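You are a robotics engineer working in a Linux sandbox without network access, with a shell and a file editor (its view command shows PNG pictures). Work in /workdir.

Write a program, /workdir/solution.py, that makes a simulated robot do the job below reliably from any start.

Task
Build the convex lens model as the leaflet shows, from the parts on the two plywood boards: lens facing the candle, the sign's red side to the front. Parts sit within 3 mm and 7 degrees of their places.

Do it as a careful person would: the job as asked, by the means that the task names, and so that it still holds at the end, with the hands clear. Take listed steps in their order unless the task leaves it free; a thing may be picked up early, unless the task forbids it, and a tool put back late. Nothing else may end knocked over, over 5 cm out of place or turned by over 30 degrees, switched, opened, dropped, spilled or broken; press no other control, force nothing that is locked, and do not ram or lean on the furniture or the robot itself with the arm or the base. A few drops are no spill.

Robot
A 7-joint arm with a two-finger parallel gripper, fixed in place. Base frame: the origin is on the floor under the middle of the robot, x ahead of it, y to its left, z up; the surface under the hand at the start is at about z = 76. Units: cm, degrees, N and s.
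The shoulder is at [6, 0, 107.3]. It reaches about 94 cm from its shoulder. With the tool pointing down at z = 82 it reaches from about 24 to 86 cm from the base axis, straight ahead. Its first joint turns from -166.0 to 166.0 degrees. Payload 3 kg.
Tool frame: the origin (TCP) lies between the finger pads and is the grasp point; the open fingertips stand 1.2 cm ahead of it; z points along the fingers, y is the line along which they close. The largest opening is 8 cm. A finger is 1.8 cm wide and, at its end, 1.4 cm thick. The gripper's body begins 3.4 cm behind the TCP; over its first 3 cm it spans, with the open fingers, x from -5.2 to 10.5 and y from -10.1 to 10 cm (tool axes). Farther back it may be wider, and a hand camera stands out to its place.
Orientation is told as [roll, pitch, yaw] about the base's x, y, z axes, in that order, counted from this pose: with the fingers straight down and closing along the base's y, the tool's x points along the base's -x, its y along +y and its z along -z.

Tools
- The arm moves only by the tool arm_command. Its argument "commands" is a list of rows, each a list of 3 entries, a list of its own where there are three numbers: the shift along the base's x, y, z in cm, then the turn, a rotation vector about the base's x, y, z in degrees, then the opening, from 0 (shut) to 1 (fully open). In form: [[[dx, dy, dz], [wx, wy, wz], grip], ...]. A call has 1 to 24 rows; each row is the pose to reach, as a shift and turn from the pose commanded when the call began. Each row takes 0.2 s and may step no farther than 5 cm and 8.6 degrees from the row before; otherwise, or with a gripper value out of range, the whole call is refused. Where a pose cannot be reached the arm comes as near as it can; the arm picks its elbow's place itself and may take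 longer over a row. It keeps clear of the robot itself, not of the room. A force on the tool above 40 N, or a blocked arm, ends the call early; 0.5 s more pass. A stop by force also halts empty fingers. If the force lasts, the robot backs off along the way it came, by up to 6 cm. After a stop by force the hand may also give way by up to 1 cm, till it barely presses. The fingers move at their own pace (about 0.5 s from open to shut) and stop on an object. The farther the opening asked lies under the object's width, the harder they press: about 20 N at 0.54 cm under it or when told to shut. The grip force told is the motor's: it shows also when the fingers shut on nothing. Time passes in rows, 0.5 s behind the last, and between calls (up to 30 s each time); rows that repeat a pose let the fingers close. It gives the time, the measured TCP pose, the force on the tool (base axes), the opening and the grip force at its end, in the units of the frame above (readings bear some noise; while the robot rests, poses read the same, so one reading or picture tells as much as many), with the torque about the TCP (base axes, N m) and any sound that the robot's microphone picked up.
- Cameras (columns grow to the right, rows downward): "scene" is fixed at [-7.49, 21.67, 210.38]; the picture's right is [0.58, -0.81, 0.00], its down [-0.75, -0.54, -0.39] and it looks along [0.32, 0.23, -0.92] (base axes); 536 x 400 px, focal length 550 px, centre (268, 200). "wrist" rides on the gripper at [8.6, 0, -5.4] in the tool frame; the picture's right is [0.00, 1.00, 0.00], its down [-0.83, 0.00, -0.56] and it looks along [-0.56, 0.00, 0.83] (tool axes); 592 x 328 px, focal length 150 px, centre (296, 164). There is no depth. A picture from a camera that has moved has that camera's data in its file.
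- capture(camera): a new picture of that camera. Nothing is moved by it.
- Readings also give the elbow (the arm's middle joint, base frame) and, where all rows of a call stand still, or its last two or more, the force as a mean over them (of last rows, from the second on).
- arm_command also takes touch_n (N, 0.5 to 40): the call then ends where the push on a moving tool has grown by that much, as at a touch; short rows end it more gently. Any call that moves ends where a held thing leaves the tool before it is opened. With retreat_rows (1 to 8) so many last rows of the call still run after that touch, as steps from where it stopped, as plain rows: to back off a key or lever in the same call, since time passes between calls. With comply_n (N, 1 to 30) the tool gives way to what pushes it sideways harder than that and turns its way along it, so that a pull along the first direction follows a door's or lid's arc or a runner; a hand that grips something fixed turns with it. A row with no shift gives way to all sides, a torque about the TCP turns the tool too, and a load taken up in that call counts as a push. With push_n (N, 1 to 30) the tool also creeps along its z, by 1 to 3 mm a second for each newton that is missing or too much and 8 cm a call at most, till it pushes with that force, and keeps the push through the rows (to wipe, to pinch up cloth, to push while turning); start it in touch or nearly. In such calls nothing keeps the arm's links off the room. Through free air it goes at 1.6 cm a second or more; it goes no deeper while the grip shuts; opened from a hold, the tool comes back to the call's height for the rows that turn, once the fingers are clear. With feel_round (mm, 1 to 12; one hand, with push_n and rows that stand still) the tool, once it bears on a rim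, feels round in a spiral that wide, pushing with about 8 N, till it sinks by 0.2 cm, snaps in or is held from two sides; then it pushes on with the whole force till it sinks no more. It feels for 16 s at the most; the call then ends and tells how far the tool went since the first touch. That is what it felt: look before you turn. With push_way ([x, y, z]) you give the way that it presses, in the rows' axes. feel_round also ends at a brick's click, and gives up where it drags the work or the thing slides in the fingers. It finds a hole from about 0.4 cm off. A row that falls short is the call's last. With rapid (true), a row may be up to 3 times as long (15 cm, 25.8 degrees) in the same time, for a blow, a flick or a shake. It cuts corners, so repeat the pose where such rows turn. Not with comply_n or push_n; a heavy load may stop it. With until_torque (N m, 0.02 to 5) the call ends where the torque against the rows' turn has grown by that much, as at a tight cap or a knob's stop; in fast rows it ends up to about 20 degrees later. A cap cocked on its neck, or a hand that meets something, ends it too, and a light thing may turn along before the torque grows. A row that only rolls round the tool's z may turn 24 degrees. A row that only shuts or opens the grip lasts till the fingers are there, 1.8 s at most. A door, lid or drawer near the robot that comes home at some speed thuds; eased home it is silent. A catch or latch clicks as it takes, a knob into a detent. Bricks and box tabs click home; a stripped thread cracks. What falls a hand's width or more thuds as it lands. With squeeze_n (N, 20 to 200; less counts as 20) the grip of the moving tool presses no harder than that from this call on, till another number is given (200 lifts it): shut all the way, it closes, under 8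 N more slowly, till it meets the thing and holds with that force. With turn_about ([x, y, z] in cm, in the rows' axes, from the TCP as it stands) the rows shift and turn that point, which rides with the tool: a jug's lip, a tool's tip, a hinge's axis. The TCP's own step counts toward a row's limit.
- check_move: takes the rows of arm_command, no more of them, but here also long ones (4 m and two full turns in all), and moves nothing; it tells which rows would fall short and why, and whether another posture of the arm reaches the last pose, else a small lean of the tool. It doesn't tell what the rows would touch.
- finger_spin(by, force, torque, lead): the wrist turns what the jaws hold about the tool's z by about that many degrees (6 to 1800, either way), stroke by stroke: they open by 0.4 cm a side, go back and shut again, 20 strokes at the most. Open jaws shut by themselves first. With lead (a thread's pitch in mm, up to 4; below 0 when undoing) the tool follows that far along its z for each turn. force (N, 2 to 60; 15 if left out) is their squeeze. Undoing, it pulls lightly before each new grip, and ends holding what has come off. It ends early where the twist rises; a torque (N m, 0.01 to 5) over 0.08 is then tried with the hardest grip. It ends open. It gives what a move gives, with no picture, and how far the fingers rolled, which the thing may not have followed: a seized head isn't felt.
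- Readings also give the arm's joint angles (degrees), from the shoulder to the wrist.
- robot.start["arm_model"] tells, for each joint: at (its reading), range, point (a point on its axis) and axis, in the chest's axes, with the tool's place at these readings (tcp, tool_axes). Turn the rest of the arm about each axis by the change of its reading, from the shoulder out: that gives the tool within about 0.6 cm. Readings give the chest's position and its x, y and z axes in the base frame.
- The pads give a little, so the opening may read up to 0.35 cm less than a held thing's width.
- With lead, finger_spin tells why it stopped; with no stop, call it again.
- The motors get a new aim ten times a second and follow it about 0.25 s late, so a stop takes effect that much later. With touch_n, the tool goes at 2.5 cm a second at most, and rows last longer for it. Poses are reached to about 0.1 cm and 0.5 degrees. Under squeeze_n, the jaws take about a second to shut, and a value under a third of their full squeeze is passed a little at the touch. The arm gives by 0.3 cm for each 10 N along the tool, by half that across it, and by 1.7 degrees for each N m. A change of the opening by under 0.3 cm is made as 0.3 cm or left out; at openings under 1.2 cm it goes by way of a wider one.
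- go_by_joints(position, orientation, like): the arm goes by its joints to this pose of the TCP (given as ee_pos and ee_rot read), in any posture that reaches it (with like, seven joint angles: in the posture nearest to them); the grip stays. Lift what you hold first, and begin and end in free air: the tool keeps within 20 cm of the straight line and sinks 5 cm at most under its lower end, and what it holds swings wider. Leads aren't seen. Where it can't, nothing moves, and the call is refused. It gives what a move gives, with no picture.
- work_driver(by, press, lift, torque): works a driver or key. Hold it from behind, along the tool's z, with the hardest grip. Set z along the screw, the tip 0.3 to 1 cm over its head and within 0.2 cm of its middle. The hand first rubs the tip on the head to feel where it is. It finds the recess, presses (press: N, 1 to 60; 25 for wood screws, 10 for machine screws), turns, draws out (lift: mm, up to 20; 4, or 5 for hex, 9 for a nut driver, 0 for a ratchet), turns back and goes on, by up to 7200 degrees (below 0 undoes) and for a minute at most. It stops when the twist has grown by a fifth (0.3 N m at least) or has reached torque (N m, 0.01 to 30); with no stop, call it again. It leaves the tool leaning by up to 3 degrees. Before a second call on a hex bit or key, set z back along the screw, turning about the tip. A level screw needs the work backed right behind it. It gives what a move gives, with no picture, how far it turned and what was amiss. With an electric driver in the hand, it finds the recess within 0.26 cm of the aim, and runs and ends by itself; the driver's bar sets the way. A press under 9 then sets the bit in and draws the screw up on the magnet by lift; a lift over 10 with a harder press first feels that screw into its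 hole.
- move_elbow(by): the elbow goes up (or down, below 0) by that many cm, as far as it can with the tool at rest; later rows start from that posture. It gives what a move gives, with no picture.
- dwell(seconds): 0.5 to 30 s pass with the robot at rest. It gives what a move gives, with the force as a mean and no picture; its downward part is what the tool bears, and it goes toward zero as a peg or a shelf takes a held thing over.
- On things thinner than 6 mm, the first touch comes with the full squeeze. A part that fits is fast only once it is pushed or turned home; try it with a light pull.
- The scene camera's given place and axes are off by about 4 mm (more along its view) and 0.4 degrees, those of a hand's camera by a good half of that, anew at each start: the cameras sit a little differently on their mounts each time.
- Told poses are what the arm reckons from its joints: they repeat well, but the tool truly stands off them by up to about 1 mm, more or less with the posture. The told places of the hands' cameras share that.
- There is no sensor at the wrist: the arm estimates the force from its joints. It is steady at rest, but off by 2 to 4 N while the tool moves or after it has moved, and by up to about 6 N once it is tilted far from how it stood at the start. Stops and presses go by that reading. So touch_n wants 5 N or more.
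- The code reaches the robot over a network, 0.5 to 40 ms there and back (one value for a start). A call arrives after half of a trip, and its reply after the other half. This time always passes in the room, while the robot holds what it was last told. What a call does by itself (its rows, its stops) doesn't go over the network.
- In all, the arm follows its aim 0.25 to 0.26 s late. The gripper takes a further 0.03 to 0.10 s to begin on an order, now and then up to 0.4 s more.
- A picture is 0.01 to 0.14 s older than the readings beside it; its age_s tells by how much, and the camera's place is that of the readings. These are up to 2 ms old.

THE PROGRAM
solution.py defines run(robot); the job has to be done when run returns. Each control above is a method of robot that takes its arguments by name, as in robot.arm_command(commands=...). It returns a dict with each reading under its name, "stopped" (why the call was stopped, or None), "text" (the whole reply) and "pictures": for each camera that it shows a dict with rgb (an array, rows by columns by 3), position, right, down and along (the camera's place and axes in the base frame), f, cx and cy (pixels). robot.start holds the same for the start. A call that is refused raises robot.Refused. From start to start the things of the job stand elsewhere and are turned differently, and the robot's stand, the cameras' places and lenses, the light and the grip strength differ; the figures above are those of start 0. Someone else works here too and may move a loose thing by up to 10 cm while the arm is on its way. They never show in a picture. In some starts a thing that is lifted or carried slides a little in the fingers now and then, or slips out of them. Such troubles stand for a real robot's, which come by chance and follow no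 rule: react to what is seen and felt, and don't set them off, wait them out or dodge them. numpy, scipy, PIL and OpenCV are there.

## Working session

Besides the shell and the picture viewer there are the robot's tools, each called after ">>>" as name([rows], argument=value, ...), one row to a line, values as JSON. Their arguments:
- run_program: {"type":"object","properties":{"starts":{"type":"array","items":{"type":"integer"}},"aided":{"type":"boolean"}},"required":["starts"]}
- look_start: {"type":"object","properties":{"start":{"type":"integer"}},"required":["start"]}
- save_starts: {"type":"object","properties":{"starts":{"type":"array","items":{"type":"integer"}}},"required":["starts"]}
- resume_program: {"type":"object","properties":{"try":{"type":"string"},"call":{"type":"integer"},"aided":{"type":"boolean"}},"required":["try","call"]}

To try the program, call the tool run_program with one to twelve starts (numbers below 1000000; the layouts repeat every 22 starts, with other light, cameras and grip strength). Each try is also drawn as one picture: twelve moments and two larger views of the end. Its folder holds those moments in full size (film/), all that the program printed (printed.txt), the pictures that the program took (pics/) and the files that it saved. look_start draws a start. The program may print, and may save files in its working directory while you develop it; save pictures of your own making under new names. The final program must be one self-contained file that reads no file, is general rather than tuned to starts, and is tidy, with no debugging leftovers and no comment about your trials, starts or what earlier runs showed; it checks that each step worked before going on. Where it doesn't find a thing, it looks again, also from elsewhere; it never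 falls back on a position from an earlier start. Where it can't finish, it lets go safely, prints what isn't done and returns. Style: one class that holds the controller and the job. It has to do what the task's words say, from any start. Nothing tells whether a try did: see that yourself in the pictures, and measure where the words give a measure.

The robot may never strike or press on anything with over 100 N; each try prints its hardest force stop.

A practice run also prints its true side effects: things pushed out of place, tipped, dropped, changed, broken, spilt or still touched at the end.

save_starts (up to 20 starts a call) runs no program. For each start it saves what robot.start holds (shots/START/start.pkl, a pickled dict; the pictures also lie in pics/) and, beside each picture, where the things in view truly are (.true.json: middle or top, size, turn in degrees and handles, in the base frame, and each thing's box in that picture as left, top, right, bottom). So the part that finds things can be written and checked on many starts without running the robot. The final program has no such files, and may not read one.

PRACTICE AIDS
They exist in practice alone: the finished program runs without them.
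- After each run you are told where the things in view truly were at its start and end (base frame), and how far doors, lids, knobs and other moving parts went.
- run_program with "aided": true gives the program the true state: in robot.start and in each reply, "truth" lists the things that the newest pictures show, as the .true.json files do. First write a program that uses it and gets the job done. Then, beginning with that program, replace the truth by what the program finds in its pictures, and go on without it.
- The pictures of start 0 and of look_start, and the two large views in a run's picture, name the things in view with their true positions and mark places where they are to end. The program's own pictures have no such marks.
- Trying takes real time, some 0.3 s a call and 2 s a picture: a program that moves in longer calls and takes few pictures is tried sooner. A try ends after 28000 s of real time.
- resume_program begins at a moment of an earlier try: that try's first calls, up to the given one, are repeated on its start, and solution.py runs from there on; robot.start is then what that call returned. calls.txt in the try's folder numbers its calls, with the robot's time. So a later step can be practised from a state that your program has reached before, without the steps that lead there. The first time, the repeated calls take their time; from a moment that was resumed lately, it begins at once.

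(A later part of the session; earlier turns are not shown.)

```bash
cd /workdir; cat src/a_math.py src/b_const.py src/b_shapes.py src/b_views.py src/b_x.py
```

```text
"""Builds the convex lens model: finds the parts with the hand camera, then sets them in the leaflet's order.

Poses are 4 x 4 matrices, often stacked; lengths are in cm and angles in degrees.
"""
from itertools import product
from types import SimpleNamespace

import cv2
import numpy as np
from scipy.spatial.transform import Rotation

X, Y, Z = np.eye(3)
CUBE = np.array(list(product((-1, 1), repeat=3)))


def unit(v):
    return v / (np.linalg.norm(v, axis=-1, keepdims=True) + 1e-12)


def dot(a, b):
    return (a * b).sum(-1)


def frame(axes=np.eye(3), origin=np.zeros(3)):
    axes, origin = np.asarray(axes, float), np.asarray(origin, float)
    pose = np.zeros(np.broadcast_shapes(axes.shape[:-2], origin.shape[:-1]) + (4, 4))
    pose[..., :3, :3], pose[..., :3, 3], pose[..., 3, 3] = axes, origin, 1
    return pose


def shift(x, y=None, z=None):
    return frame(origin=x if y is None else np.stack(np.broadcast_arrays(x, y, z), -1))


def turn(axis, angle=1.0):
    vector = np.asarray(angle, float)[..., None] * axis
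    axes = Rotation.from_rotvec(vector.reshape(-1, 3), degrees=True).as_matrix()
    return frame(axes.reshape(vector.shape + (3,)))


def invert(pose):
    axes = np.swapaxes(pose[..., :3, :3], -1, -2)
    return frame(axes, -(axes @ pose[..., :3, 3:])[..., 0])


def carry(pose, points):
    return np.asarray(points) @ np.swapaxes(pose[..., :3, :3], -1, -2) + pose[..., None, :3, 3]


def chain(*stacks):
    """Every product of one pose from each stack."""
    poses = np.eye(4)[None]
    for stack in stacks:
        poses = (poses[:, None] @ np.reshape(stack, (-1, 4, 4))).reshape(-1, 4, 4)
    return poses


def turn_between(a, b):
    """The rotation vector, in the outer frame's axes, that takes pose a to pose b."""
    return Rotation.from_matrix(b[..., :3, :3] @ np.swapaxes(a[..., :3, :3], -1, -2)).as_rotvec(degrees=True)


def angle_between(a, b):
    return np.degrees(np.arccos(np.clip(dot(unit(a), unit(b)), -1, 1)))


def heading(pose):
    return np.degrees(np.arctan2(pose[..., 1, 0], pose[..., 0, 0]))


def box(xs, ys, zs, pose=np.eye(4)):
    """A box is its pose, with its half sizes in the bottom row."""
    spans = np.array([xs, ys, zs], float)
    solid = pose @ shift(spans.mean(1))
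    solid[3, :3] = np.abs(spans[:, 1] - spans[:, 0]) / 2
    return solid


def prism(radius, zs):
    """An eight-sided prism round a circle, as four boxes."""
    return [box((-radius, radius), (-.42 * radius, .42 * radius), zs, turn(Z, a)) for a in (0, 45, 90, 135)]


def carry_boxes(pose, boxes):
    moved = pose[..., None, :, :] @ frame(boxes[..., :3, :3], boxes[..., :3, 3])
    moved[..., 3, :3] = boxes[..., 3, :3]
    return moved


def box_gaps(movers, fixed, limit):
    """The gap, up to limit, between each of the movers and the nearest fixed box; overlaps are negative."""
    a = movers.reshape(-1, 4, 4)
    gaps, radius = np.full(len(a), float(limit)), np.linalg.norm(a[:, 3, :3], axis=1)
    one, two = [1, 2, 0], [2, 0, 1]
    for b in fixed:
        t, hb = (a[:, :3, 3] - b[:3, 3]) @ b[:3, :3], b[3, :3]
        near = np.flatnonzero(np.linalg.norm(np.maximum(np.abs(t) - hb, 0), axis=1) < radius + limit)
        if not len(near):
            continue
        t, ha, r = t[near], a[near, 3, :3], b[:3, :3].T @ a[near, :3, :3]
        q = np.abs(r)
        faces = np.maximum(np.abs(t) - hb - dot(q, ha[:, None]),
                           np.abs((t[:, :, None] * r).sum(1)) - ha - hb @ q).max(1)
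        span = (hb[one, None] * q[:, two] + hb[two, None] * q[:, one]
                + ha[:, None, one] * q[:, :, two] + ha[:, None, two] * q[:, :, one])
        apart = np.abs(t[:, two, None] * r[:, one] - t[:, one, None] * r[:, two]) - span
        crossed = np.where(q < .995, apart / np.sqrt(np.maximum(1 - q * q, 1e-3)), -np.inf).max((1, 2))
        gaps[near] = np.minimum(gaps[near], np.maximum(faces, crossed))
    return gaps.reshape(movers.shape[:-2])


def hidden(eye, points, boxes, slack=.25):
    """Whether one of the boxes stands between the eye and each point."""
    blocked = np.zeros(points.shape[:-1], bool)
    sight = np.linalg.norm(points - eye, axis=-1)
    for b in boxes:
        start, ray = (eye - b[:3, 3]) @ b[:3, :3], (points - eye) @ b[:3, :3] + 1e-9
        low, high = (-b[3, :3] - start) / ray, (b[3, :3] - start) / ray
        enter, leave = np.minimum(low, high).max(-1), np.maximum(low, high).min(-1)
        blocked |= (enter < leave) & (leave > 0) & (enter < 1 - slack / sight)
    return blocked


# The hand, in the tool's frame, and the wrist
DOWN = turn(Y, 180)
MAX_OPENING, FINGERTIP = 8.0, 1.2
HAND_LENGTH, WRIST_OFFSET, FOREARM_CRANK = 20.7, 8.8, 12.1
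FINGER_MARGIN, BODY_MARGIN = .1, .25
FINGERS = np.array([box((-half, half), (side * near, side * far), zs) for side in (-1, 1) for half, near, far, zs in
                    [(.9, 0, 1.45, (-.6, 1.2)), (1.0, .6, 2.1, (-1.5, -.6)), (1.05, 1.0, 2.65, (-3.4, -1.5))]])
HAND = np.array([box((-2.2, 2.2), (-10.2, 10.2), (-5.2, -3.4)), box((-3.1, 3.1), (-10.4, 10.4), (-10.3, -5.2)),
                 box((-5.2, -2.5), (-1.9, 1.9), (-10, -4.7)), box((3, 8.2), (-1, 1), (-10, -6.6)),
                 box((-1.3, 1.3), (-1.4, 1.4), (-1.3, 1.3), shift(8.9, 0, -6.35) @ turn(Y, -34)),
                 box((-8.8, 4.6), (-4.6, 4.6), (-16, -10.3))])
WRIST = np.array([box((-4.8, 13.3), (-5.5, 5.5), (-7.5, 5.5))])
FOREARM = np.array([box((-28, 5.2), (-12, 12), (-5.5, 5.5))])
HEADROOM = 10.0
STANDOFF = 4.0
SPARE_OPENING = 1.2


# What a camera can see of a thing is a list of marks: spots of one colour and bits of edge.
DARK, WOOD, CARD, GREEN, YELLOW, RED, WHITE, CORNER, OUTLINE, DARK_INSIDE, BRIGHT_INSIDE = range(11)
POINT, TANGENT, FACE, NEXT_FACE, KIND, SIZE = slice(0, 3), slice(3, 6), slice(6, 9), slice(9, 12), 12, 13


def marks(point, tangent, face, next_face, kind, size):
    vectors = np.hstack(np.broadcast_arrays(np.reshape(point, (-1, 3)), tangent, face, next_face))
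    return np.column_stack([vectors, np.full(len(vectors), kind), np.full(len(vectors), size)])


def carry_marks(pose, rows):
    turned = (rows[:, :12].reshape(-1, 4, 3) @ pose[:3, :3].T).reshape(-1, 12)
    turned[:, POINT] += pose[:3, 3]
    return np.column_stack([turned, rows[:, 12:]])


def edges(rows):
    return rows[rows[:, KIND] > WHITE]


def spaced(low, high, step):
    count = max(round(abs(high - low) / step), 1)
    return low + (high - low) * (np.arange(count) + .5) / count, abs(high - low) / count


def stroke(a, b, face, next_face, kind, step):
    way = np.subtract(b, a)
    along, size = spaced(0, np.linalg.norm(way), step)
    return marks(a + along[:, None] * unit(way), unit(way), face, next_face, kind, size)


def paint(xs, ys, z, colour, step):
    (x, dx), (y, dy) = spaced(*xs, step), spaced(*ys, step)
    return marks(list(product(x, y, [z])), X, Z, Z, colour, dx * dy)


def patch(xs, ys, z, colour, step):
    """A rectangle that is darker or brighter than the face round it."""
    corners = [(xs[0], ys[0], z), (xs[1], ys[0], z), (xs[1], ys[1], z), (xs[0], ys[1], z)]
    kind = DARK_INSIDE if colour == DARK else BRIGHT_INSIDE
    return np.vstack([stroke(corners[i - 1], corners[i], Z, Z, kind, step) for i in range(4)]
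                     + [paint(xs, ys, z, colour, 2 * step)])


def cuboid(half, colour, step, bevel=0.0):
    rows = []
    for i in range(3):
        axes, (a, b, c) = np.roll(np.eye(3), i, 0), np.roll(half, -i)
        u, v, w = axes.T
        for side in (-1, 1):
            rows.append(carry_marks(frame(axes * side), paint((-a, a), (-b, b), c, colour, 1.6 * step)))
            for other in (-1, 1):
                corner = side * (a - bevel) * u + other * (b - bevel) * v
                rows.append(stroke(corner - (c - bevel) * w, corner + (c - bevel) * w, side * u, other * v, CORNER, step))
    return np.vstack(rows)


def revolve(rows, count):
    return np.vstack([carry_marks(pose, rows) for pose in turn(Z, np.arange(count) * 360 / count)])


def ring(radius, z, face, next_face, kind, step):
    count = int(np.clip(2 * np.pi * radius / step, 12, 48))
    return revolve(marks((radius, 0, z), Y, face, next_face, kind, 2 * np.pi * radius / count), count)


def disc(radii, z, face, colour, step):
    places, width = spaced(*radii, 1.6 * step)
    rows = np.vstack([ring(r, z, face, face, colour, 1.6 * step) for r in places])
    rows[:, SIZE] *= width
    return rows


def wall(radii, zs, colour, step):
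    """The side of a cylinder or cone: its colour, and the lines along it that may form its outline."""
    a, b = np.array([radii[0], 0, zs[0]]), np.array([radii[1], 0, zs[1]])
    face = unit(np.cross(Y, b - a))
    left, right = turn(Z, [-7.5, 7.5])[:, :3, :3] @ face
    spots = stroke(a, b, face, face, colour, 2 * step)
    spots[:, SIZE] *= np.pi * sum(radii) / 16
    return np.vstack([revolve(stroke(a, b, left, right, OUTLINE, step), 24), revolve(spots, 16)])


def drum(radii, zs, colour, step):
    side = unit(np.array([zs[1] - zs[0], 0, radii[0] - radii[1]]))
    return np.vstack([wall(radii, zs, colour, step), ring(radii[0], zs[0], -Z, side, CORNER, step),
                      ring(radii[1], zs[1], Z, side, CORNER, step)])


def recolour(rows, face, colour):
    rows[(rows[:, KIND] <= WHITE) & (rows[:, FACE] @ face > .9), KIND] = colour
    return rows


def without(rows, xs, ys, zs):
    spans = np.array([xs, ys, zs])
    return rows[((rows[:, POINT] < spans[:, 0]) | (rows[:, POINT] > spans[:, 1])).any(1)]


def shape(rows, boxes, corners=None, twins=np.eye(4), stances=np.eye(4)):
    """Twins are the turns that leave a thing looking the same; stances are the ways it can rest."""
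    boxes = np.array(boxes)
    if corners is None:
        corners = carry(boxes[0], CUBE * boxes[0][3, :3])
    return SimpleNamespace(marks=np.vstack(rows), boxes=boxes, corners=corners, twins=chain(twins),
                           stances=chain(stances), size=np.ptp(corners, axis=0).max())


def rims(*circles):
    return carry(turn(Z, np.arange(0, 360, 22.5)), [(r, 0, z) for r, z in circles]).reshape(-1, 3)


def slab(half):
    return box(*((-h, h) for h in half))


def make_shapes():
    """Each thing in its own frame. The base and the boards have theirs in the middle of their tops."""
    every = np.arange(0, 360, 15.)
    flip = turn(Z, [0, 180])
    shapes = {}

    plate = carry_marks(shift(0, 0, -1.2), cuboid((18.5, 6.25, 1.2), DARK, 1.0))
    boss = np.vstack([drum((2.9, 2.72), (0, 1.15), CARD, .5), disc((0, 2.72), 1.15, Z, CARD, .5)])
    shapes["base"] = shape(
        [without(plate, (-3.5, 2.5), (-3, 3), (-1, 1)), carry_marks(shift(-.52, 0, 0), boss),
         patch((-16.26, -13.74), (2.14, 4.66), 0, DARK, .25), patch((-16.26, -13.74), (-4.66, -2.14), 0, DARK, .25),
         patch((2, 11.2), (-5.2, -4.8), 0, DARK, .4), carry_marks(shift(14, 0, 0), ring(1.68, 0, Z, Z, DARK_INSIDE, .3)),
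         patch((-13.05, -4.5), (-.09, .09), 0, WHITE, .5), patch((3.45, 11.83), (-.09, .09), 0, WHITE, .5),
         patch((-.61, -.43), (3.8, 5.84), 0, WHITE, .3), patch((-.61, -.43), (-5.84, -3.8), 0, WHITE, .3)],
        [box((-18.5, 18.5), (-6.25, 6.25), (-2.4, 0))] + list(carry_boxes(shift(-.52, 0, 0), np.array(prism(2.9, (0, 1.15))))))

    bar = without(cuboid((1.2, 1.2, 1.6), CARD, .25, .04), (-.25, .25), (-2, 2), (0, 2))
    notch = without(patch((-.205, .205), (0, 1.6), 1.2, DARK, .25), (-.2, .2), (1.59, 2), (0, 2))
    shapes["block"] = shape(
        [bar, without(without(patch((-.205, .205), (-1.2, 1.2), 1.6, DARK, .25), (-1, 1), (1.19, 2), (0, 2)),
                      (-1, 1), (-2, -1.19), (0, 2))] + [carry_marks(t @ turn(X, 90), notch) for t in flip],
        [slab((1.2, 1.2, 1.6))], twins=flip,
        stances=[np.eye(4), turn(X, 90), turn(Y, 90), turn(X, 180)])

    shapes["screen"] = shape([cuboid((5.5, .15, 5.75), WHITE, .5)], [slab((5.5, .15, 5.75))],
                             twins=chain(flip, turn(Y, [0, 180])), stances=[np.eye(4), turn(X, 90)])
    shapes["sign"] = shape([recolour(cuboid((4.5, .15, 2.5), CARD, .4), -Y, RED)], [slab((4.5, .15, 2.5))],
                           stances=turn(X, [0, 90, -90]))

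    slope = np.array([.993, 0, .116])
    slit = patch((-2.15, 2.15), (-.34, .34), 7.05, DARK, .2)
    slit[slit[:, KIND] == DARK, SIZE] *= 6
    shapes["cup"] = shape(
        [wall((3.32, 2.5), (.5, 7.6), WHITE, .6), ring(3.48, .12, -Z, slope, CORNER, .5), ring(2.5, 7.6, Z, slope, CORNER, .35),
         without(disc((0, 2.4), 7.05, Z, WHITE, .5), (-3, 3), (-.5, .5), (0, 9)),
         slit],
        prism(3.5, (0, 1)) + prism(3.25, (1, 3.3)) + prism(3.0, (3.3, 5.5)) + prism(2.75, (5.5, 7.6)),
        rims((3.5, 0), (2.5, 7.6)), flip, [np.eye(4), *chain(turn(Y, 97), turn(Z, [0, 45, 90, 135]))])

    shapes["lens"] = shape([ring(2.5, 0, Z, -Z, CORNER, .35)], prism(2.5, (-.4, .4)), rims((2.5, 0), (.1, .4), (.1, -.4)),
                           chain(turn(Z, every), turn(X, [0, 180])), [turn(Y, 90), np.eye(4)])

    shapes["cap"] = shape(
        [drum((1.6, 1.6), (-.9, .9), GREEN, .25), disc((0, 1.6), -.9, -Z, GREEN, .3), disc((.85, 1.4), .9, Z, WHITE, .25),
         ring(1.43, .9, Z, Z, BRIGHT_INSIDE, .25), ring(.82, .9, Z, Z, DARK_INSIDE, .25)],
        prism(1.6, (-.9, .9)), rims((1.6, -.9), (1.6, .9)), turn(Z, every), turn(Y, [0, 90, 180]))

    shapes["candle"] = shape(
        [drum((.65, .65), (-3.6, 3.05), YELLOW, .3), drum((.65, .22), (3.05, 3.6), YELLOW, .3)],
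        prism(.65, (-3.6, 3.6)) + [box((-.1, .1), (-.1, .1), (3.6, 4.4))], rims((.65, -3.6), (.65, 3.05)), turn(Z, every),
        turn(Y, [0, 90]))

    board = carry_marks(shift(0, 0, -.8), cuboid((9.5, 9, .8), WOOD, 1.0))
    solid = [box((-9.5, 9.5), (-9, 9), (-1.6, 0))]
    for name, rows in (("screen board", [board]), ("lens board", [board, patch((-4.4, -3.6), (-6.33, -2.27), 0, DARK, .3)])):
        for part, seat in STORED.items():
            if seat.support == name:
                standing = without(carry_marks(seat.place, shapes[part].marks), (-20, 20), (-20, 20), (-5, 0))
                standing[:, SIZE] *= np.where(standing[:, KIND] == YELLOW, 5, 1)
                rows.append(standing[standing[:, KIND] != WHITE])
        shapes[name] = shape(rows, solid)

    sheet = turn(X, 60)
    print_ = [without(paint((-21, 21), (0, 29.7), 0, WHITE, 3), (0, 20), (0, 9), (-1, 1)),
              patch((1, 19.2), (1.4, 7.6), 0, DARK, .7), stroke((-21, 0, 0), (-21, 29.7, 0), Z, -Z, CORNER, 1.5),
              stroke((21, 0, 0), (21, 29.7, 0), Z, -Z, CORNER, 1.5), stroke((-21, 29.7, 0), (21, 29.7, 0), Z, -Z, CORNER, 1.5)]
    print_ += [stroke((-20, v, 0), (20, v, 0), Z, Z, CORNER, 2) for v in (.7, 9.4, 18.2, 26.9)]
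    print_ += [stroke((u, 9.4, 0), (u, 26.9, 0), Z, Z, CORNER, 2) for u in (-10.1, 0, 10.1)]
    shapes["leaflet"] = shape([carry_marks(sheet, np.vstack(print_))],
                              [box((-15, 15), (-1.8, 20), (-2.3, 0)), box((-21.5, 21.5), (-.5, 30.5), (-3, .5), sheet)])
    return shapes


def make_seat(support, place, depth=1.2):
    """A slot or hole that takes a part: what it belongs to, the part's pose there, and how deep the part sinks in."""
    return SimpleNamespace(support=support, place=place, depth=depth)


def make_grips(name, *families):
    """Tool poses in a part's frame, with their costs. A family has its sides, its slants and the depths of its grips."""
    poses, costs, rows, closings = [], [], [], []
    for sides, most_slant, depths in families:
        slants, sides = np.arange(-most_slant, most_slant + 1, 10), chain(sides)
        for side, depth in product(sides, depths):
            poses.append(side @ turn(Y, slants) @ shift(0, 0, depth) @ DOWN)
            costs.append(np.abs(slants) / 120 + (np.abs(side - sides[0])[:3, 3].sum() + depth - depths[0]) / 7)
            rows.append(np.full(len(slants), len(rows)))
        closings.extend(chain(SHAPES[name].twins, sides, turn(Z, [0, 180]))[:, :3, 1])
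    poses = np.concatenate(poses)
    room = box_gaps(carry_boxes(poses, HAND), SHAPES[name].boxes, 1).min(-1)
    return SimpleNamespace(poses=poses, costs=np.where(room > .3, np.concatenate(costs), np.inf),
                           rows=np.concatenate(rows), closings=np.unique(np.round(closings, 6) + 0, axis=0))


FIXTURES = ["base", "screen board", "lens board", "leaflet"]
SUPPORTS = ["screen board", "lens board", "base"]
# The parts in the leaflet's order, those that lie about freely, and those that stand in other parts
PARTS = ["first block", "second block", "screen", "cup", "lens", "cap", "candle", "sign"]
LOOSE = ["first block", "second block", "cup", "cap"]
PLATES = ["screen", "sign"]
HOLDERS = {"screen": ["first block", "second block"], "lens": ["cup"], "candle": ["cap"]}
# Where parts are kept on their boards, where they go on the base, and where they can be left to be gripped anew
STORED = {"screen": make_seat("screen board", shift(0, 6, 4.55)),
          "sign": make_seat("screen board", shift(0, .5, 1.3)),
          "lens": make_seat("lens board", shift(-4, -4.3, 1.3) @ turn(Y, 90)),
          "candle": make_seat("lens board", shift(5, -5, 2.4))}
TARGETS = {"first block": make_seat("base", shift(-15, 3.4, .7), .9),
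           "second block": make_seat("base", shift(-15, -3.4, .7), .9),
           "screen": make_seat("base", shift(-15, 0, 6.4) @ turn(Z, 90), 1.6),
           "cup": make_seat("base", shift(-.52, 0, 0) @ turn(Z, 90), 1.15),
           "lens": make_seat("base", shift(-.52, 0, 8.3) @ turn(Y, 90), 1.3),
           "cap": make_seat("base", shift(14, 0, .3), .6),
           "candle": make_seat("base", shift(14, 0, 3.3), 1.5),
           "sign": make_seat("base", shift(6.6, -5, 1.4), 1.1)}
SPARE_SEATS = {name: [seat] for name, seat in STORED.items()}
SPARE_SEATS["sign"] = [make_seat("screen board", shift(0, 6, height) @ flip @ turn(Y, tip))
                       for height, tip in ((1.3, 0), (3.3, 90), (3.3, -90)) for flip in turn(Z, [0, 180])]
# Flat spots where a part can be set down
SPOTS = {"base": [(-8.5, -3), (-8.5, 3), (7, 2.5), (7, -1.5)], "screen board": [(-5.5, -5.5), (0, -5.5), (5.5, -5.5)],
         "lens board": [(-5, 4), (0, 3), (5, 4), (.5, -4)]}

SHAPES = make_shapes()
GRIPS = {"block": make_grips("block", ([np.eye(4), turn(Z, 90), turn(X, 90)], 180, (.85, 1.1, 1.3))),
         "screen": make_grips("screen", (shift([0, -2.3, 2.3, -4.5, 4.5], 0, [[3], [3.8], [4.6], [5.2]]), 60, [0])),
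         "sign": make_grips("sign", (chain(shift([0, -1.5, 1.5, -3, 3], 0, [[.4], [.9], [1.4], [1.9]]), turn(Z, [0, 180])), 50, [0])),
         "cup": make_grips("cup", (shift(0, 0, 7) @ turn(Z, np.arange(0, 180, 15)), 60, (0,))),
         "lens": make_grips("lens", (turn(X, 90), 0, (.8, 1.1))),
         "cap": make_grips("cap", (np.eye(4), 130, (.6, 1.1, 1.35))),
         "candle": make_grips("candle", (shift(0, 0, 1.5), 60, (0, .7, 1.3)))}


# Each colour's range of hue, chroma and lightness, from the logarithms of white-balanced channels
COLOUR_RANGES = np.array([[(-999, 999), (-1, .2), (-9, -.8)], [(11, 42), (.12, .45), (-1.3, 9)],
                          [(24, 55), (.2, .8), (-1.5, 9)], [(-85, -15), (.25, 9), (-9, 9)],
                          [(0, 19), (.38, 9), (-1.2, 9)], [(62, 115), (.4, 9), (-9, 9)],
                          [(-999, 999), (-1, .16), (-.75, 9)]], np.float32)
COLOUR_SOFTNESS = np.array([3, .05, .15], np.float32)
DIRECTIONS = 8
# How much it tells to find a mark of each kind where it is expected
WORTH = np.array([1, .7, .5, 1, 1, 1, .1, 1, 1, 1.6, 1.3])
SHARE = np.array([1, 1, 1, 1, 1, 1, 1, 2, 4, 1, 1])


def colour_maps(rgb):
    """For each colour, a map that runs from -1 where the picture clearly hasn't it to 1 where it has."""
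    level = np.log(cv2.GaussianBlur(rgb, (0, 0), .7) + 8)
    sample = level[::3, ::3].reshape(-1, 3)
    sample = sample[sample.mean(1) >= np.median(sample.mean(1))]
    tints, cast = sample - sample.mean(1, keepdims=True), np.zeros(3, np.float32)
    for reach in (.25, .12, .08, .05):
        near = np.linalg.norm(tints - cast, axis=1) < reach
        cast = np.median(tints[near], 0) if near.any() else cast
    level -= cast + np.median(sample.mean(1))
    red, yellow = level[..., 0] - level[..., 1], level[..., 1] - level[..., 2]
    values = np.stack([np.degrees(np.arctan2(red, yellow)), np.hypot(red, yellow), level.mean(-1)], -1)
    return np.stack([np.clip((np.minimum(values - span[:, 0], span[:, 1] - values) / COLOUR_SOFTNESS).min(-1), -1, 1)
                     for span in COLOUR_RANGES])


def compress(rgb):
    """Levels in which edges in the shade count as much as edges in the light."""
    return 60 * np.log(np.maximum(rgb, 0) + 40)


def edge_maps(image):
    """For each direction, a map of the distance to the nearest edge that runs that way; and the least clear slope."""
    smooth = cv2.GaussianBlur(image, (0, 0), .8)
    dx, dy = cv2.Sobel(smooth, -1, 1, 0) / 8, cv2.Sobel(smooth, -1, 0, 1) / 8
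    across = np.arctan2(2 * dot(dx, dy), dot(dx, dx) - dot(dy, dy)) / 2
    slope = np.sqrt(((dx * np.cos(across)[..., None] + dy * np.sin(across)[..., None]) ** 2).mean(-1))
    least = max(3 * float(np.median(slope)), 1.6)
    lines = cv2.Canny(*((40 * slope * f(across)).astype(np.int16) for f in (np.cos, np.sin)),
                      40 * least, 60 * least, L2gradient=True) > 0
    maps = []
    for angle in np.arange(DIRECTIONS) * np.pi / DIRECTIONS:
        fitting = lines & (np.abs(np.sin(across - angle)) > np.cos(np.radians(24)))
        maps.append(cv2.distanceTransform((~fitting).astype(np.uint8), cv2.DIST_L2, 3))
    return np.stack(maps), least


def make_view(shot, hand=None):
    """A picture, made ready for fitting. A hand camera's picture comes with boxes round the hand."""
    rgb = np.asarray(shot["rgb"], np.float32)
    distances, least = edge_maps(compress(rgb))
    return SimpleNamespace(told=frame(np.stack([shot["right"], shot["down"], shot["along"]], -1), shot["position"]),
                           focal=shot["f"], centre=np.array([shot["cx"], shot["cy"]], float), image=rgb,
                           colours=colour_maps(rgb), distances=distances, least=least, hand=hand)


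def project(view, points):
    """The pixels of points that are given in the camera's frame."""
    return view.centre + view.focal * points[..., :2] / np.maximum(points[..., 2:], .1)


def depth_map(view, boxes):
    """How far ahead the nearest box is, for every second pixel. The boxes are given in the camera's frame."""
    height, width = view.image.shape[:2]
    pixels = np.stack(np.meshgrid(np.arange(1, width + 1, 2), np.arange(1, height + 1, 2)), -1)
    rays = np.dstack([(pixels - view.centre) / view.focal, np.ones(pixels.shape[:2])]).astype(np.float32)
    depth = np.full(rays.shape[:2], 1e3, np.float32)
    for b in boxes:
        corners = carry(b, CUBE * b[3, :3])
        if corners[:, 2].max() < .5:
            continue
        part = np.s_[:, :]
        if corners[:, 2].min() > .5:
            spots = np.clip(project(view, corners) / 2, 0, width).astype(int)
            part = np.s_[spots[:, 1].min():spots[:, 1].max() + 1, spots[:, 0].min():spots[:, 0].max() + 1]
        start, ways = -b[:3, 3] @ b[:3, :3], rays[part] @ b[:3, :3] + 1e-9
        low, high = (-b[3, :3] - start) / ways, (b[3, :3] - start) / ways
        enter, leave = np.minimum(low, high).max(-1), np.maximum(low, high).min(-1)
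        depth[part] = np.where((enter < leave) & (enter > 0), np.minimum(depth[part], enter), depth[part])
    return depth


def in_sight(view, depth, poses, rows):
    """The marks that a camera sees of a thing at each of these poses, which are given in the camera's frame."""
    eyes = invert(poses)[:, :3, 3]
    span = np.linalg.norm(eyes, axis=1, keepdims=True)
    front, next_front = ((eyes @ rows[:, face].T - dot(rows[:, POINT], rows[:, face])) / span for face in (FACE, NEXT_FACE))
    flat = rows[:, KIND] > OUTLINE
    which, mark = np.nonzero(np.where(rows[:, KIND] == OUTLINE, front * next_front < 0,
                                      np.maximum(front, next_front) > np.where(flat, .15, 0)))
    axes = poses[which, :3, :3]
    points = np.einsum("nij,nj->ni", axes, rows[mark, POINT]) + poses[which, :3, 3]
    pixels = project(view, points)
    inside = (points[:, 2] > 1.5) & (pixels > 3).all(1) & (pixels < np.array(view.image.shape[1::-1]) - 3).all(1)
    cells = np.where(inside[:, None], pixels / 2, 0).astype(int)
    seen = inside & (points[:, 2] * .985 - .2 < depth[cells[:, 1], cells[:, 0]])
    points, which, mark = points[seen], which[seen], mark[seen]
    tangents = np.einsum("nij,nj->ni", axes[seen], rows[mark, TANGENT])
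    along = tangents[:, :2] - points[:, :2] * tangents[:, 2:] / points[:, 2:]
    return SimpleNamespace(which=which, mark=mark, points=points, pixels=pixels[seen], along=along,
                           facing=front[which, mark])


def evidence(view, depth, poses, rows, slack):
    """How much the picture speaks for each pose, and how much it could at best."""
    s = in_sight(view, depth, poses, rows)
    kind, (u, v) = rows[s.mark, KIND].astype(int), s.pixels.astype(int).T
    spot = kind <= WHITE
    direction = np.round(np.arctan2(s.along[:, 1], s.along[:, 0]) / np.pi * DIRECTIONS).astype(int) % DIRECTIONS
    miss = view.distances[direction, v, u] / (1.3 + slack * view.focal / s.points[:, 2])
    votes = np.where(spot, view.colours[np.minimum(kind, WHITE), v, u], np.maximum(1 - .8 * miss ** 2, -.6))
    spots, lines = (max(rows[part, SIZE].sum(), 1e-6) for part in (rows[:, KIND] <= WHITE, rows[:, KIND] > WHITE))
    weights = rows[s.mark, SIZE] * np.where(spot, 3 * s.facing / spots,
                                            2 * np.minimum(np.linalg.norm(s.along, axis=1), 1) / lines)
    worth = WORTH[kind]
    votes = np.where(spot, np.minimum(votes * np.maximum(worth, 1), worth), votes * worth)
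    return np.array([np.bincount(s.which, weights * w, len(poses)) for w in (votes, worth)])


def edge_errors(view, depth, pose, rows, reach):
    """For each edge mark: how many pixels it lies off the picture's edge, and how that changes as the thing moves."""
    rows = edges(rows)
    s = in_sight(view, depth, pose[None], rows)
    if not len(s.mark):
        return np.zeros(0), np.zeros((0, 6)), np.zeros(0)
    along = unit(s.along)
    across = along[:, ::-1] * (1, -1)
    reach = np.minimum(1.5 + reach * view.focal / s.points[:, 2], 12)
    steps = np.arange(-14, 14.1, .25)
    profile = 0
    for side in (-.8, 0, .8):
        at = (s.pixels[:, None] + steps[:, None] * across[:, None] + side * along[:, None] - .5).astype(np.float32)
        profile = profile + cv2.remap(view.image, at[..., 0], at[..., 1], cv2.INTER_CUBIC) / 3
    levels, steps = np.stack([profile, compress(profile)]), steps[4:-4]
    change, kind = (levels[:, :, 6:] - levels[:, :, :-6]) / 1.5, rows[s.mark, KIND, None]
    slope, clarity = np.where(kind > OUTLINE, change.mean(-1) * np.where(kind == BRIGHT_INSIDE, 1, -1),
                              np.sqrt((change ** 2).mean(-1)))
    before, here, after, clarity = slope[:, :-2], slope[:, 1:-1], slope[:, 2:], clarity[:, 1:-1]
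    appeal = ((here >= before) & (here > after) & (clarity > view.least) & (np.abs(steps) < reach[:, None])) * (
        np.sqrt(np.abs(clarity)) * np.exp(-(steps / reach[:, None]) ** 2))
    pick = np.arange(len(appeal)), appeal.argmax(1)
    offset = steps[pick[1]] + .125 * (before[pick] - after[pick]) / (before[pick] - 2 * here[pick] + after[pick] - 1e-9)
    pull = np.column_stack([across, -dot(across, s.points[:, :2]) / s.points[:, 2]]) * view.focal / s.points[:, 2:]
    length = rows[s.mark, SIZE] * np.linalg.norm(s.along, axis=1) * view.focal / s.points[:, 2]
    weights = (appeal[pick] > 0) * np.clip(clarity[pick] / (4 * view.least), 0, 1) * np.minimum(length / 4, 1)
    scale = reach / 4
    return (np.where(weights > 0, offset, 0), np.hstack([pull, np.radians(np.cross(s.points, pull))]),
            weights / (scale ** 2 + np.where(weights > 0, offset, 0) ** 2))


# How far a pose may be corrected from pictures: shifts along x, y and z, then turns about them
MOUNT_PLAY = np.array([.25, .25, .45, .3, .3, .3])
RESTING_PLAY = np.array([2, 2, .08, .15, .15, 20])
LEANING_PLAY = np.array([2, 2, .4, 15, 15, 20])
SUPPORT_PLAY = np.array([.3, .3, .08, .15, .15, .6])
LEVEL_PLAY = np.array([.15, .15, .04, .15, .15, 2])
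PROPPED_PLAY = np.array([.15, .15, .04, 1.5, 1.5, 1.5])
SLOT_PLAY = np.array([.25, .25, .01, 2, 2, 2.5])
POCKET_PLAY = np.array([.25, .25, .01, .1, .1, 2.5])
HOLDER_PLAY = np.array([.12, .12, .01, .1, .1, 2])
HELD_PLAY = np.array([.04, .15, .03, 1, .4, 1.5])
EDGE_TRUST = .15
# The share of a thing's marks that the pictures must bear out
SURE, FAINT = .3, .22
LEAST_SEEN = {"lens": .1, "screen": .1, "leaflet": .17}
OVERVIEW_HEIGHT = 33.5

# Planning: the cost of a further grip, and by how many slants a part may be set down askew
REGRIP = 2.0
TIPPING = {"block": 2, "cap": 3}
ELBOW_ROOM = 14
LEAST_CAMERA_HEIGHT = 3.5

# Handling: forces in N. The paper cup is held at an opening a little under its width.
SQUEEZE, PRESS = 20, 8
CUP_WIDTH, CUP_OPENING = 5.4, 4.95
# A carried part may slide down in the fingers by SAG, so it is brought no nearer to its place than HOVER at speed.
SAG, HOVER, OVERSHOOT = 1.8, 4.5, .2
WEDGING = 2.3
# Where a part is tried round its place: along the pads, then along the line on which they close
NUDGES = [(0, 0), (0, 0), (.08, 0), (-.08, 0), (0, .06), (0, -.06), (.16, 0), (-.16, 0), (0, .12), (0, -.12)]
WELL_SEATED, WELL_CENTRED = .2, .14
MOST_FAILURES, MOST_STEPS = 12, 120
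```

```bash
cd /workdir; cat src/c_arm.py src/d_look.py
```

```text
class LensModelBuilder:
    """The controller and the job."""

    def __init__(self, robot):
        self.robot = robot
        self.reading = robot.start
        self.aim = self.tool()
        self.opening = MAX_OPENING
        joints = np.array(robot.start["arm_model"]["point"]) + robot.start["chest position"]
        self.shoulder = joints[1]
        self.upper_arm = np.linalg.norm(joints[3] - joints[1])
        self.forearm = np.linalg.norm(joints[4] - joints[3])
        self.mount = invert(self.tool()) @ self.camera_pose(robot.start["pictures"]["wrist"])
        self.mount_error = np.eye(4)
        self.table = 76.0
        self.headroom = HEADROOM
        self.things = {}
        for name in FIXTURES + PARTS:
            kind = name if name in SHAPES else "block"
            self.things[name] = SimpleNamespace(name=name, kind=kind, shape=SHAPES[kind], pose=None,
                                                seat=None, done=False, failures=0)
        self.base = self.things["base"]
        self.held = None
        self.in_hand = self.gripped = self.destination = None
        self.checked = False
        self.random = np.random.default_rng(0)

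    # ------------------------------------------------------------------ the arm and the room it moves in

    def tool(self):
        axes = Rotation.from_euler("xyz", self.reading["ee_rot"], degrees=True).as_matrix()
        return frame(axes, self.reading["ee_pos"]) @ DOWN

    def wrist(self, places, pointing):
        """With the elbow up: the wrist's place, the forearm's axis and the way from the wrist to the last joint."""
        last = places - HAND_LENGTH * pointing
        axis = unit((last - self.shoulder) * (1, 1, 0)) + .3 * Z
        for _ in range(8):
            offset = unit(axis - dot(axis, pointing)[..., None] * pointing)
            arm = last - WRIST_OFFSET * offset - self.shoulder
            reach = np.linalg.norm(arm, axis=-1)
            corner = (reach ** 2 + self.forearm ** 2 - self.upper_arm ** 2) / (2 * reach * self.forearm)
            pitch = np.arcsin(arm[..., 2] / reach) - np.arccos(np.clip(corner, -1, 1)) - np.radians(FOREARM_CRANK)
            axis = unit(arm * (1, 1, 0)) * np.cos(pitch)[..., None] + np.sin(pitch)[..., None] * Z
        return arm + self.shoulder, axis, offset

    def posture(self, poses):
        """How the arm stands at these tool poses, and the strain of it: infinite where it shouldn't go."""
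        pointing = poses[..., :3, 2]
        place, axis, offset = self.wrist(poses[..., :3, 3], pointing)
        reach = np.linalg.norm(place - self.shoulder, axis=-1)
        bend = angle_between(axis, pointing)
        twist = np.degrees(np.arctan2(dot(offset, poses[..., :3, 1]), -dot(offset, poses[..., :3, 0])))
        twist = (twist + 225) % 360 - 225
        hinge = np.cross(pointing, offset)
        roll = angle_between(hinge, np.cross(axis, Z))
        strain = (np.maximum(reach - 68.5, 0) / 2.5 + np.maximum(22 - bend, 0) / 12
                  + np.maximum(np.abs(twist + 45) - 120, 0) / 30 + np.maximum(roll - 60, 0) / 40)
        fine = (reach < 71.2) & (reach > 28) & (bend > 9) & (np.abs(twist + 45) < 148) & (roll < 100)
        return SimpleNamespace(strain=np.where(fine, strain, np.inf), twist=twist,
                               link=frame(np.stack([offset, hinge, pointing], -1), place),
                               forearm=frame(np.stack([axis, hinge, np.cross(axis, hinge)], -1), place))

    @staticmethod
    def hand_boxes(opening):
        """The fingers' boxes, then the hand's, in the tool's frame."""
        boxes = np.tile(np.concatenate([FINGERS, HAND]), np.shape(opening) + (1, 1, 1))
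        boxes[..., :len(FINGERS), 1, 3] += np.sign(FINGERS[:, 1, 3]) * np.asarray(opening)[..., None] / 2
        return boxes

    def obstacles(self, without=()):
        """Boxes round all that is known to stand on the table, and the table."""
        boxes = [box((-200, 200), (-200, 200), (self.table - 20, self.table + self.headroom))[None]]
        for thing in self.things.values():
            if thing.pose is not None and thing is not self.held and all(thing is not t for t in without):
                boxes.append(carry_boxes(thing.pose, thing.shape.boxes))
        return np.concatenate(boxes)

    def clearance(self, poses, opening, obstacles, limit=2.0):
        """The least gap between the obstacles and the fingers, hand and wrist, less each one's margin."""
        arm = self.posture(poses)
        hand = self.hand_boxes(opening)
        boxes = np.concatenate([carry_boxes(poses, hand), carry_boxes(arm.link, WRIST),
                                carry_boxes(arm.forearm, FOREARM)], -3)
        margins = np.where(np.arange(boxes.shape[-3]) < len(FINGERS), FINGER_MARGIN, BODY_MARGIN)
        return np.minimum((box_gaps(boxes, obstacles, limit + BODY_MARGIN) - margins).min(-1), limit)

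    @staticmethod
    def line(a, b, step=1.0, degrees=4.0):
        """Poses from a (left out) to b, the TCP going straight."""
        way, vector = b[:3, 3] - a[:3, 3], turn_between(a, b)
        count = int(max(np.linalg.norm(way) / step, np.linalg.norm(vector) / degrees)) + 1
        s = np.arange(1, count + 1) / count
        return frame(turn(vector, s)[:, :3, :3] @ a[:3, :3], a[:3, 3] + s[:, None] * way)

    def sweep(self, a, b):
        """Poses from a (left out) to b, going round the shoulder, with the last joint turning evenly."""
        ends = np.stack([a, b])
        arms = ends[:, :3, 3] - self.shoulder
        bearings = np.degrees(np.arctan2(arms[:, 1], arms[:, 0]))
        local = turn(Z, -bearings) @ shift(-self.shoulder) @ ends
        twists = self.posture(ends).twist
        count = int(max(np.linalg.norm(arms[1] - arms[0]) / 1.2, np.ptp(twists) / 3.5, np.ptp(bearings) / 2,
                        angle_between(a[:3, 2], b[:3, 2]) / 3.5)) + 1
        s = np.arange(1, count + 1) / count
        mixed = (shift(self.shoulder) @ turn(Z, np.interp(s, (0, 1), bearings))
                 @ (local[0] + s[:, None, None] * (local[1] - local[0])))
        places, pointing = mixed[:, :3, 3], unit(mixed[:, :3, 2])
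        offset = self.wrist(places, pointing)[2]
        axes = np.stack([-offset, np.cross(offset, pointing), pointing], -1)
        return frame(axes, places) @ turn(Z, np.interp(s, (0, 1), twists))

    def route(self, start, goal):
        """A clear way between two tool poses: direct, else over the top, drawn in toward the robot if need be."""
        obstacles = self.obstacles()

        def room(poses):
            gaps = self.clearance(poses, self.opening, obstacles)
            if self.held is not None:
                load = carry_boxes(shift(0, 0, [[0], [-SAG]]) @ poses @ self.in_hand, self.held.shape.boxes)
                gaps = np.minimum(gaps, box_gaps(load, obstacles, 2.0).min((0, -1)))
            return gaps

        def raised(pose, height, inward, upright):
            back = unit((self.shoulder - pose[:3, 3]) * (1, 1, 0))
            lean = np.cross(pose[:3, 2], -Z)
            axes = turn(unit(lean), upright * angle_between(pose[:3, 2], -Z)) @ pose
            return frame(axes[:3, :3], pose[:3, 3] + inward * back + max(height - pose[2, 3], 0) * Z)

        ends = np.stack([start, goal])
        at_ends, best = room(ends), (-np.inf, None)
        top = ends[:, 2, 3].max()
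        heights = [top, top + 3] + [h for h in self.table + np.array([13, 18, 24, 32]) if h > top + 4]
        for way in [None] + sorted(product(heights, (0, 4, 9, 18), (0, 1)), key=lambda w: w[0] + w[1] + 6 * w[2]):
            if way is None:
                path = self.sweep(start, goal)
            else:
                a, b = raised(start, *way), raised(goal, *way)
                path = np.concatenate([self.line(start, a), self.sweep(a, b), self.line(b, goal)])
            gone = (np.linalg.norm(path[:, None, :3, 3] - ends[:, :3, 3], axis=-1)
                    + .15 * np.linalg.norm([turn_between(end, path) for end in ends], axis=-1).T)
            if np.isinf(self.posture(path).strain[gone[:, 0] > 4]).any():
                continue
            spare = (room(path) - np.minimum((at_ends - .1 + .15 * gone).min(1), 1.2)).min()
            if spare >= 0:
                return path
            best = max(best, (spare, path), key=lambda b: b[0])
        return best[1] if best[0] > -.5 else None

    def command(self, path, hold=0, **options):
        """Sends poses to the arm, in as many calls as it takes. Tells why it stopped early, if it did."""
        path = np.concatenate([path] + [path[-1:]] * hold)
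        opening = self.opening if self.held is None else CUP_OPENING * (self.held.kind == "cup")
        grip = float(min(opening / MAX_OPENING, 1))
        for first in range(0, len(path), 24):
            poses = path[first:first + 24]
            rows = [[way.tolist(), vector.tolist(), grip]
                    for way, vector in zip(poses[:, :3, 3] - self.aim[:3, 3], turn_between(self.aim, poses))]
            self.reading = self.robot.arm_command(commands=rows, **options)
            trouble = self.reading["stopped"] or ("out of reach" if "out of reach" in self.reading["text"] else None)
            self.aim = self.tool() if trouble else poses[-1]
            if trouble:
                return trouble
        return None

    def follow(self, path):
        """Moves through free air along a finely sampled path."""
        rows, last = [], self.aim
        for here, beyond in zip(path, path[1:]):
            if (np.linalg.norm(beyond[:3, 3] - last[:3, 3]) > 3.5 or np.linalg.norm(turn_between(last, beyond)) > 8
                    or angle_between(here[:3, 3] - last[:3, 3], beyond[:3, 3] - here[:3, 3]) > 30):
                rows.extend(self.line(last, here, 4.5, 8.3))
                last = here
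        rows.extend(self.line(last, path[-1], 4.5, 8.3))
        trouble = self.command(np.array(rows), hold=3)
        if trouble:
            raise RuntimeError(f"the arm stopped on its way: {trouble}")
        # The arm's own aim isn't told; the readings scatter round it.
        now = self.tool()
        self.aim = frame((turn(turn_between(self.aim, now), .2) @ self.aim)[:3, :3],
                         .8 * self.aim[:3, 3] + .2 * now[:3, 3])

    def travel(self, goal):
        path = self.route(self.aim, goal)
        if path is None:
            raise RuntimeError("no clear way was found")
        self.follow(path)
        if abs(self.reading["joint angles"][2]) > 22:
            self.reading = self.robot.move_elbow(by=12)

    def creep(self, goal, step=.4, force=10):
        """Moves straight and slowly. Tells why it stopped early, if it did."""
        return self.command(self.line(self.aim, goal, step, 2), hold=2, touch_n=force)

    def settle(self, goal):
        """Creeps to a pose and corrects what the arm falls short of it."""
        aim = goal
        for _ in range(3):
            if self.creep(aim):
                return
            miss = goal[:3, 3] - self.tool()[:3, 3]
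            if np.linalg.norm(miss[:2]) < .035:
                return
            aim = shift(.8 * miss) @ aim

    def draw_back(self):
        self.creep(self.aim @ shift(0, 0, -STANDOFF))

    @staticmethod
    def camera_pose(shot):
        return frame(np.stack([shot["right"], shot["down"], shot["along"]], -1), shot["position"])

    # ------------------------------------------------------------------ looking

    def viewpoint(self, target, distance, wanted=None, avoid=(), subject=None):
        """A clear, reachable tool pose that shows the target, from the wanted side or from none seen before."""
        out = unit((target - self.shoulder) * (1, 1, 0))
        turns = chain(turn(np.cross(out, Z), [0, 15, 30]), turn(Z, np.arange(0, 360, 15.)),
                      turn(Y, [-20, 0, 15, 30]), DOWN)
        spots = np.array(list(product((-.55, 0, .55), (-.55, -.25, 0), (1,))))
        poses = np.repeat(turns, len(spots), 0)
        spots = np.tile(spots, (len(turns), 1))
        sides = -unit((poses[:, :3, :3] @ self.mount[:3, :3] @ spots[..., None])[..., 0])
        poses[:, :3, 3] = target + distance * sides - poses[:, :3, :3] @ self.mount[:3, 3]
        arm = self.posture(poses)
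        cost = (arm.strain + .4 * np.abs(spots[:, 0]) + .4 * np.abs(spots[:, 1] + .25)
                + angle_between(poses[:, :3, 2], -Z) / 60 + np.abs(arm.twist - self.posture(self.aim).twist) / 300)
        if wanted is not None:
            cost += angle_between(sides, wanted) / 15
        else:
            cost += np.abs(angle_between(sides, Z) - 33) / 20
        for side in avoid:
            cost += np.maximum(55 - angle_between(sides, side), 0) / 15
        order = np.argsort(cost)[:min(np.isfinite(cost).sum(), 900)]
        order = order[self.clearance(poses[order], self.opening, self.obstacles()) > 1.0]
        around = target + np.array([(0, 0, 0), (1, 0, 0), (-1, 0, 0), (0, 1, 0), (0, -1, 0)])
        eyes = (target + distance * sides[order])[:, None]
        screened = hidden(eyes, around + 0 * eyes, self.obstacles([subject])[1:], 1.0).mean(-1)
        for i in order[np.argsort(cost[order] + 5 * screened)[:12]]:
            if self.route(self.aim, poses[i]) is not None:
                return poses[i]
        return None

    def view(self, shot):
        return make_view(shot, carry_boxes(self.tool(), self.hand_boxes(self.reading["width"])[:8]))

    def look(self):
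        return self.view(self.robot.capture(camera="wrist")["pictures"]["wrist"])

    def look_at(self, target, distance, wanted=None, earlier=(), subject=None):
        """Takes a picture of a place: from the wanted side, else from another side than the earlier ones."""
        avoid = [view.told[:3, 3] - target for view in earlier]
        for farther in (1, 1.25, 1.6, 2.2):
            pose = self.viewpoint(target, distance * farther, wanted, avoid, subject)
            if pose is not None:
                self.travel(pose)
                break
        return self.look()

    def look_down(self, place, bearing):
        """Takes a picture from high above a place, or as near to that as the arm gets."""
        for share in (1, .85, .7, .55):
            spot = self.shoulder + share * (place - self.shoulder)
            pose = shift(spot[0], spot[1], self.table + OVERVIEW_HEIGHT) @ turn(Z, bearing) @ DOWN
            if np.isfinite(self.posture(pose).strain):
                self.travel(pose)
                break
        return self.look()
```

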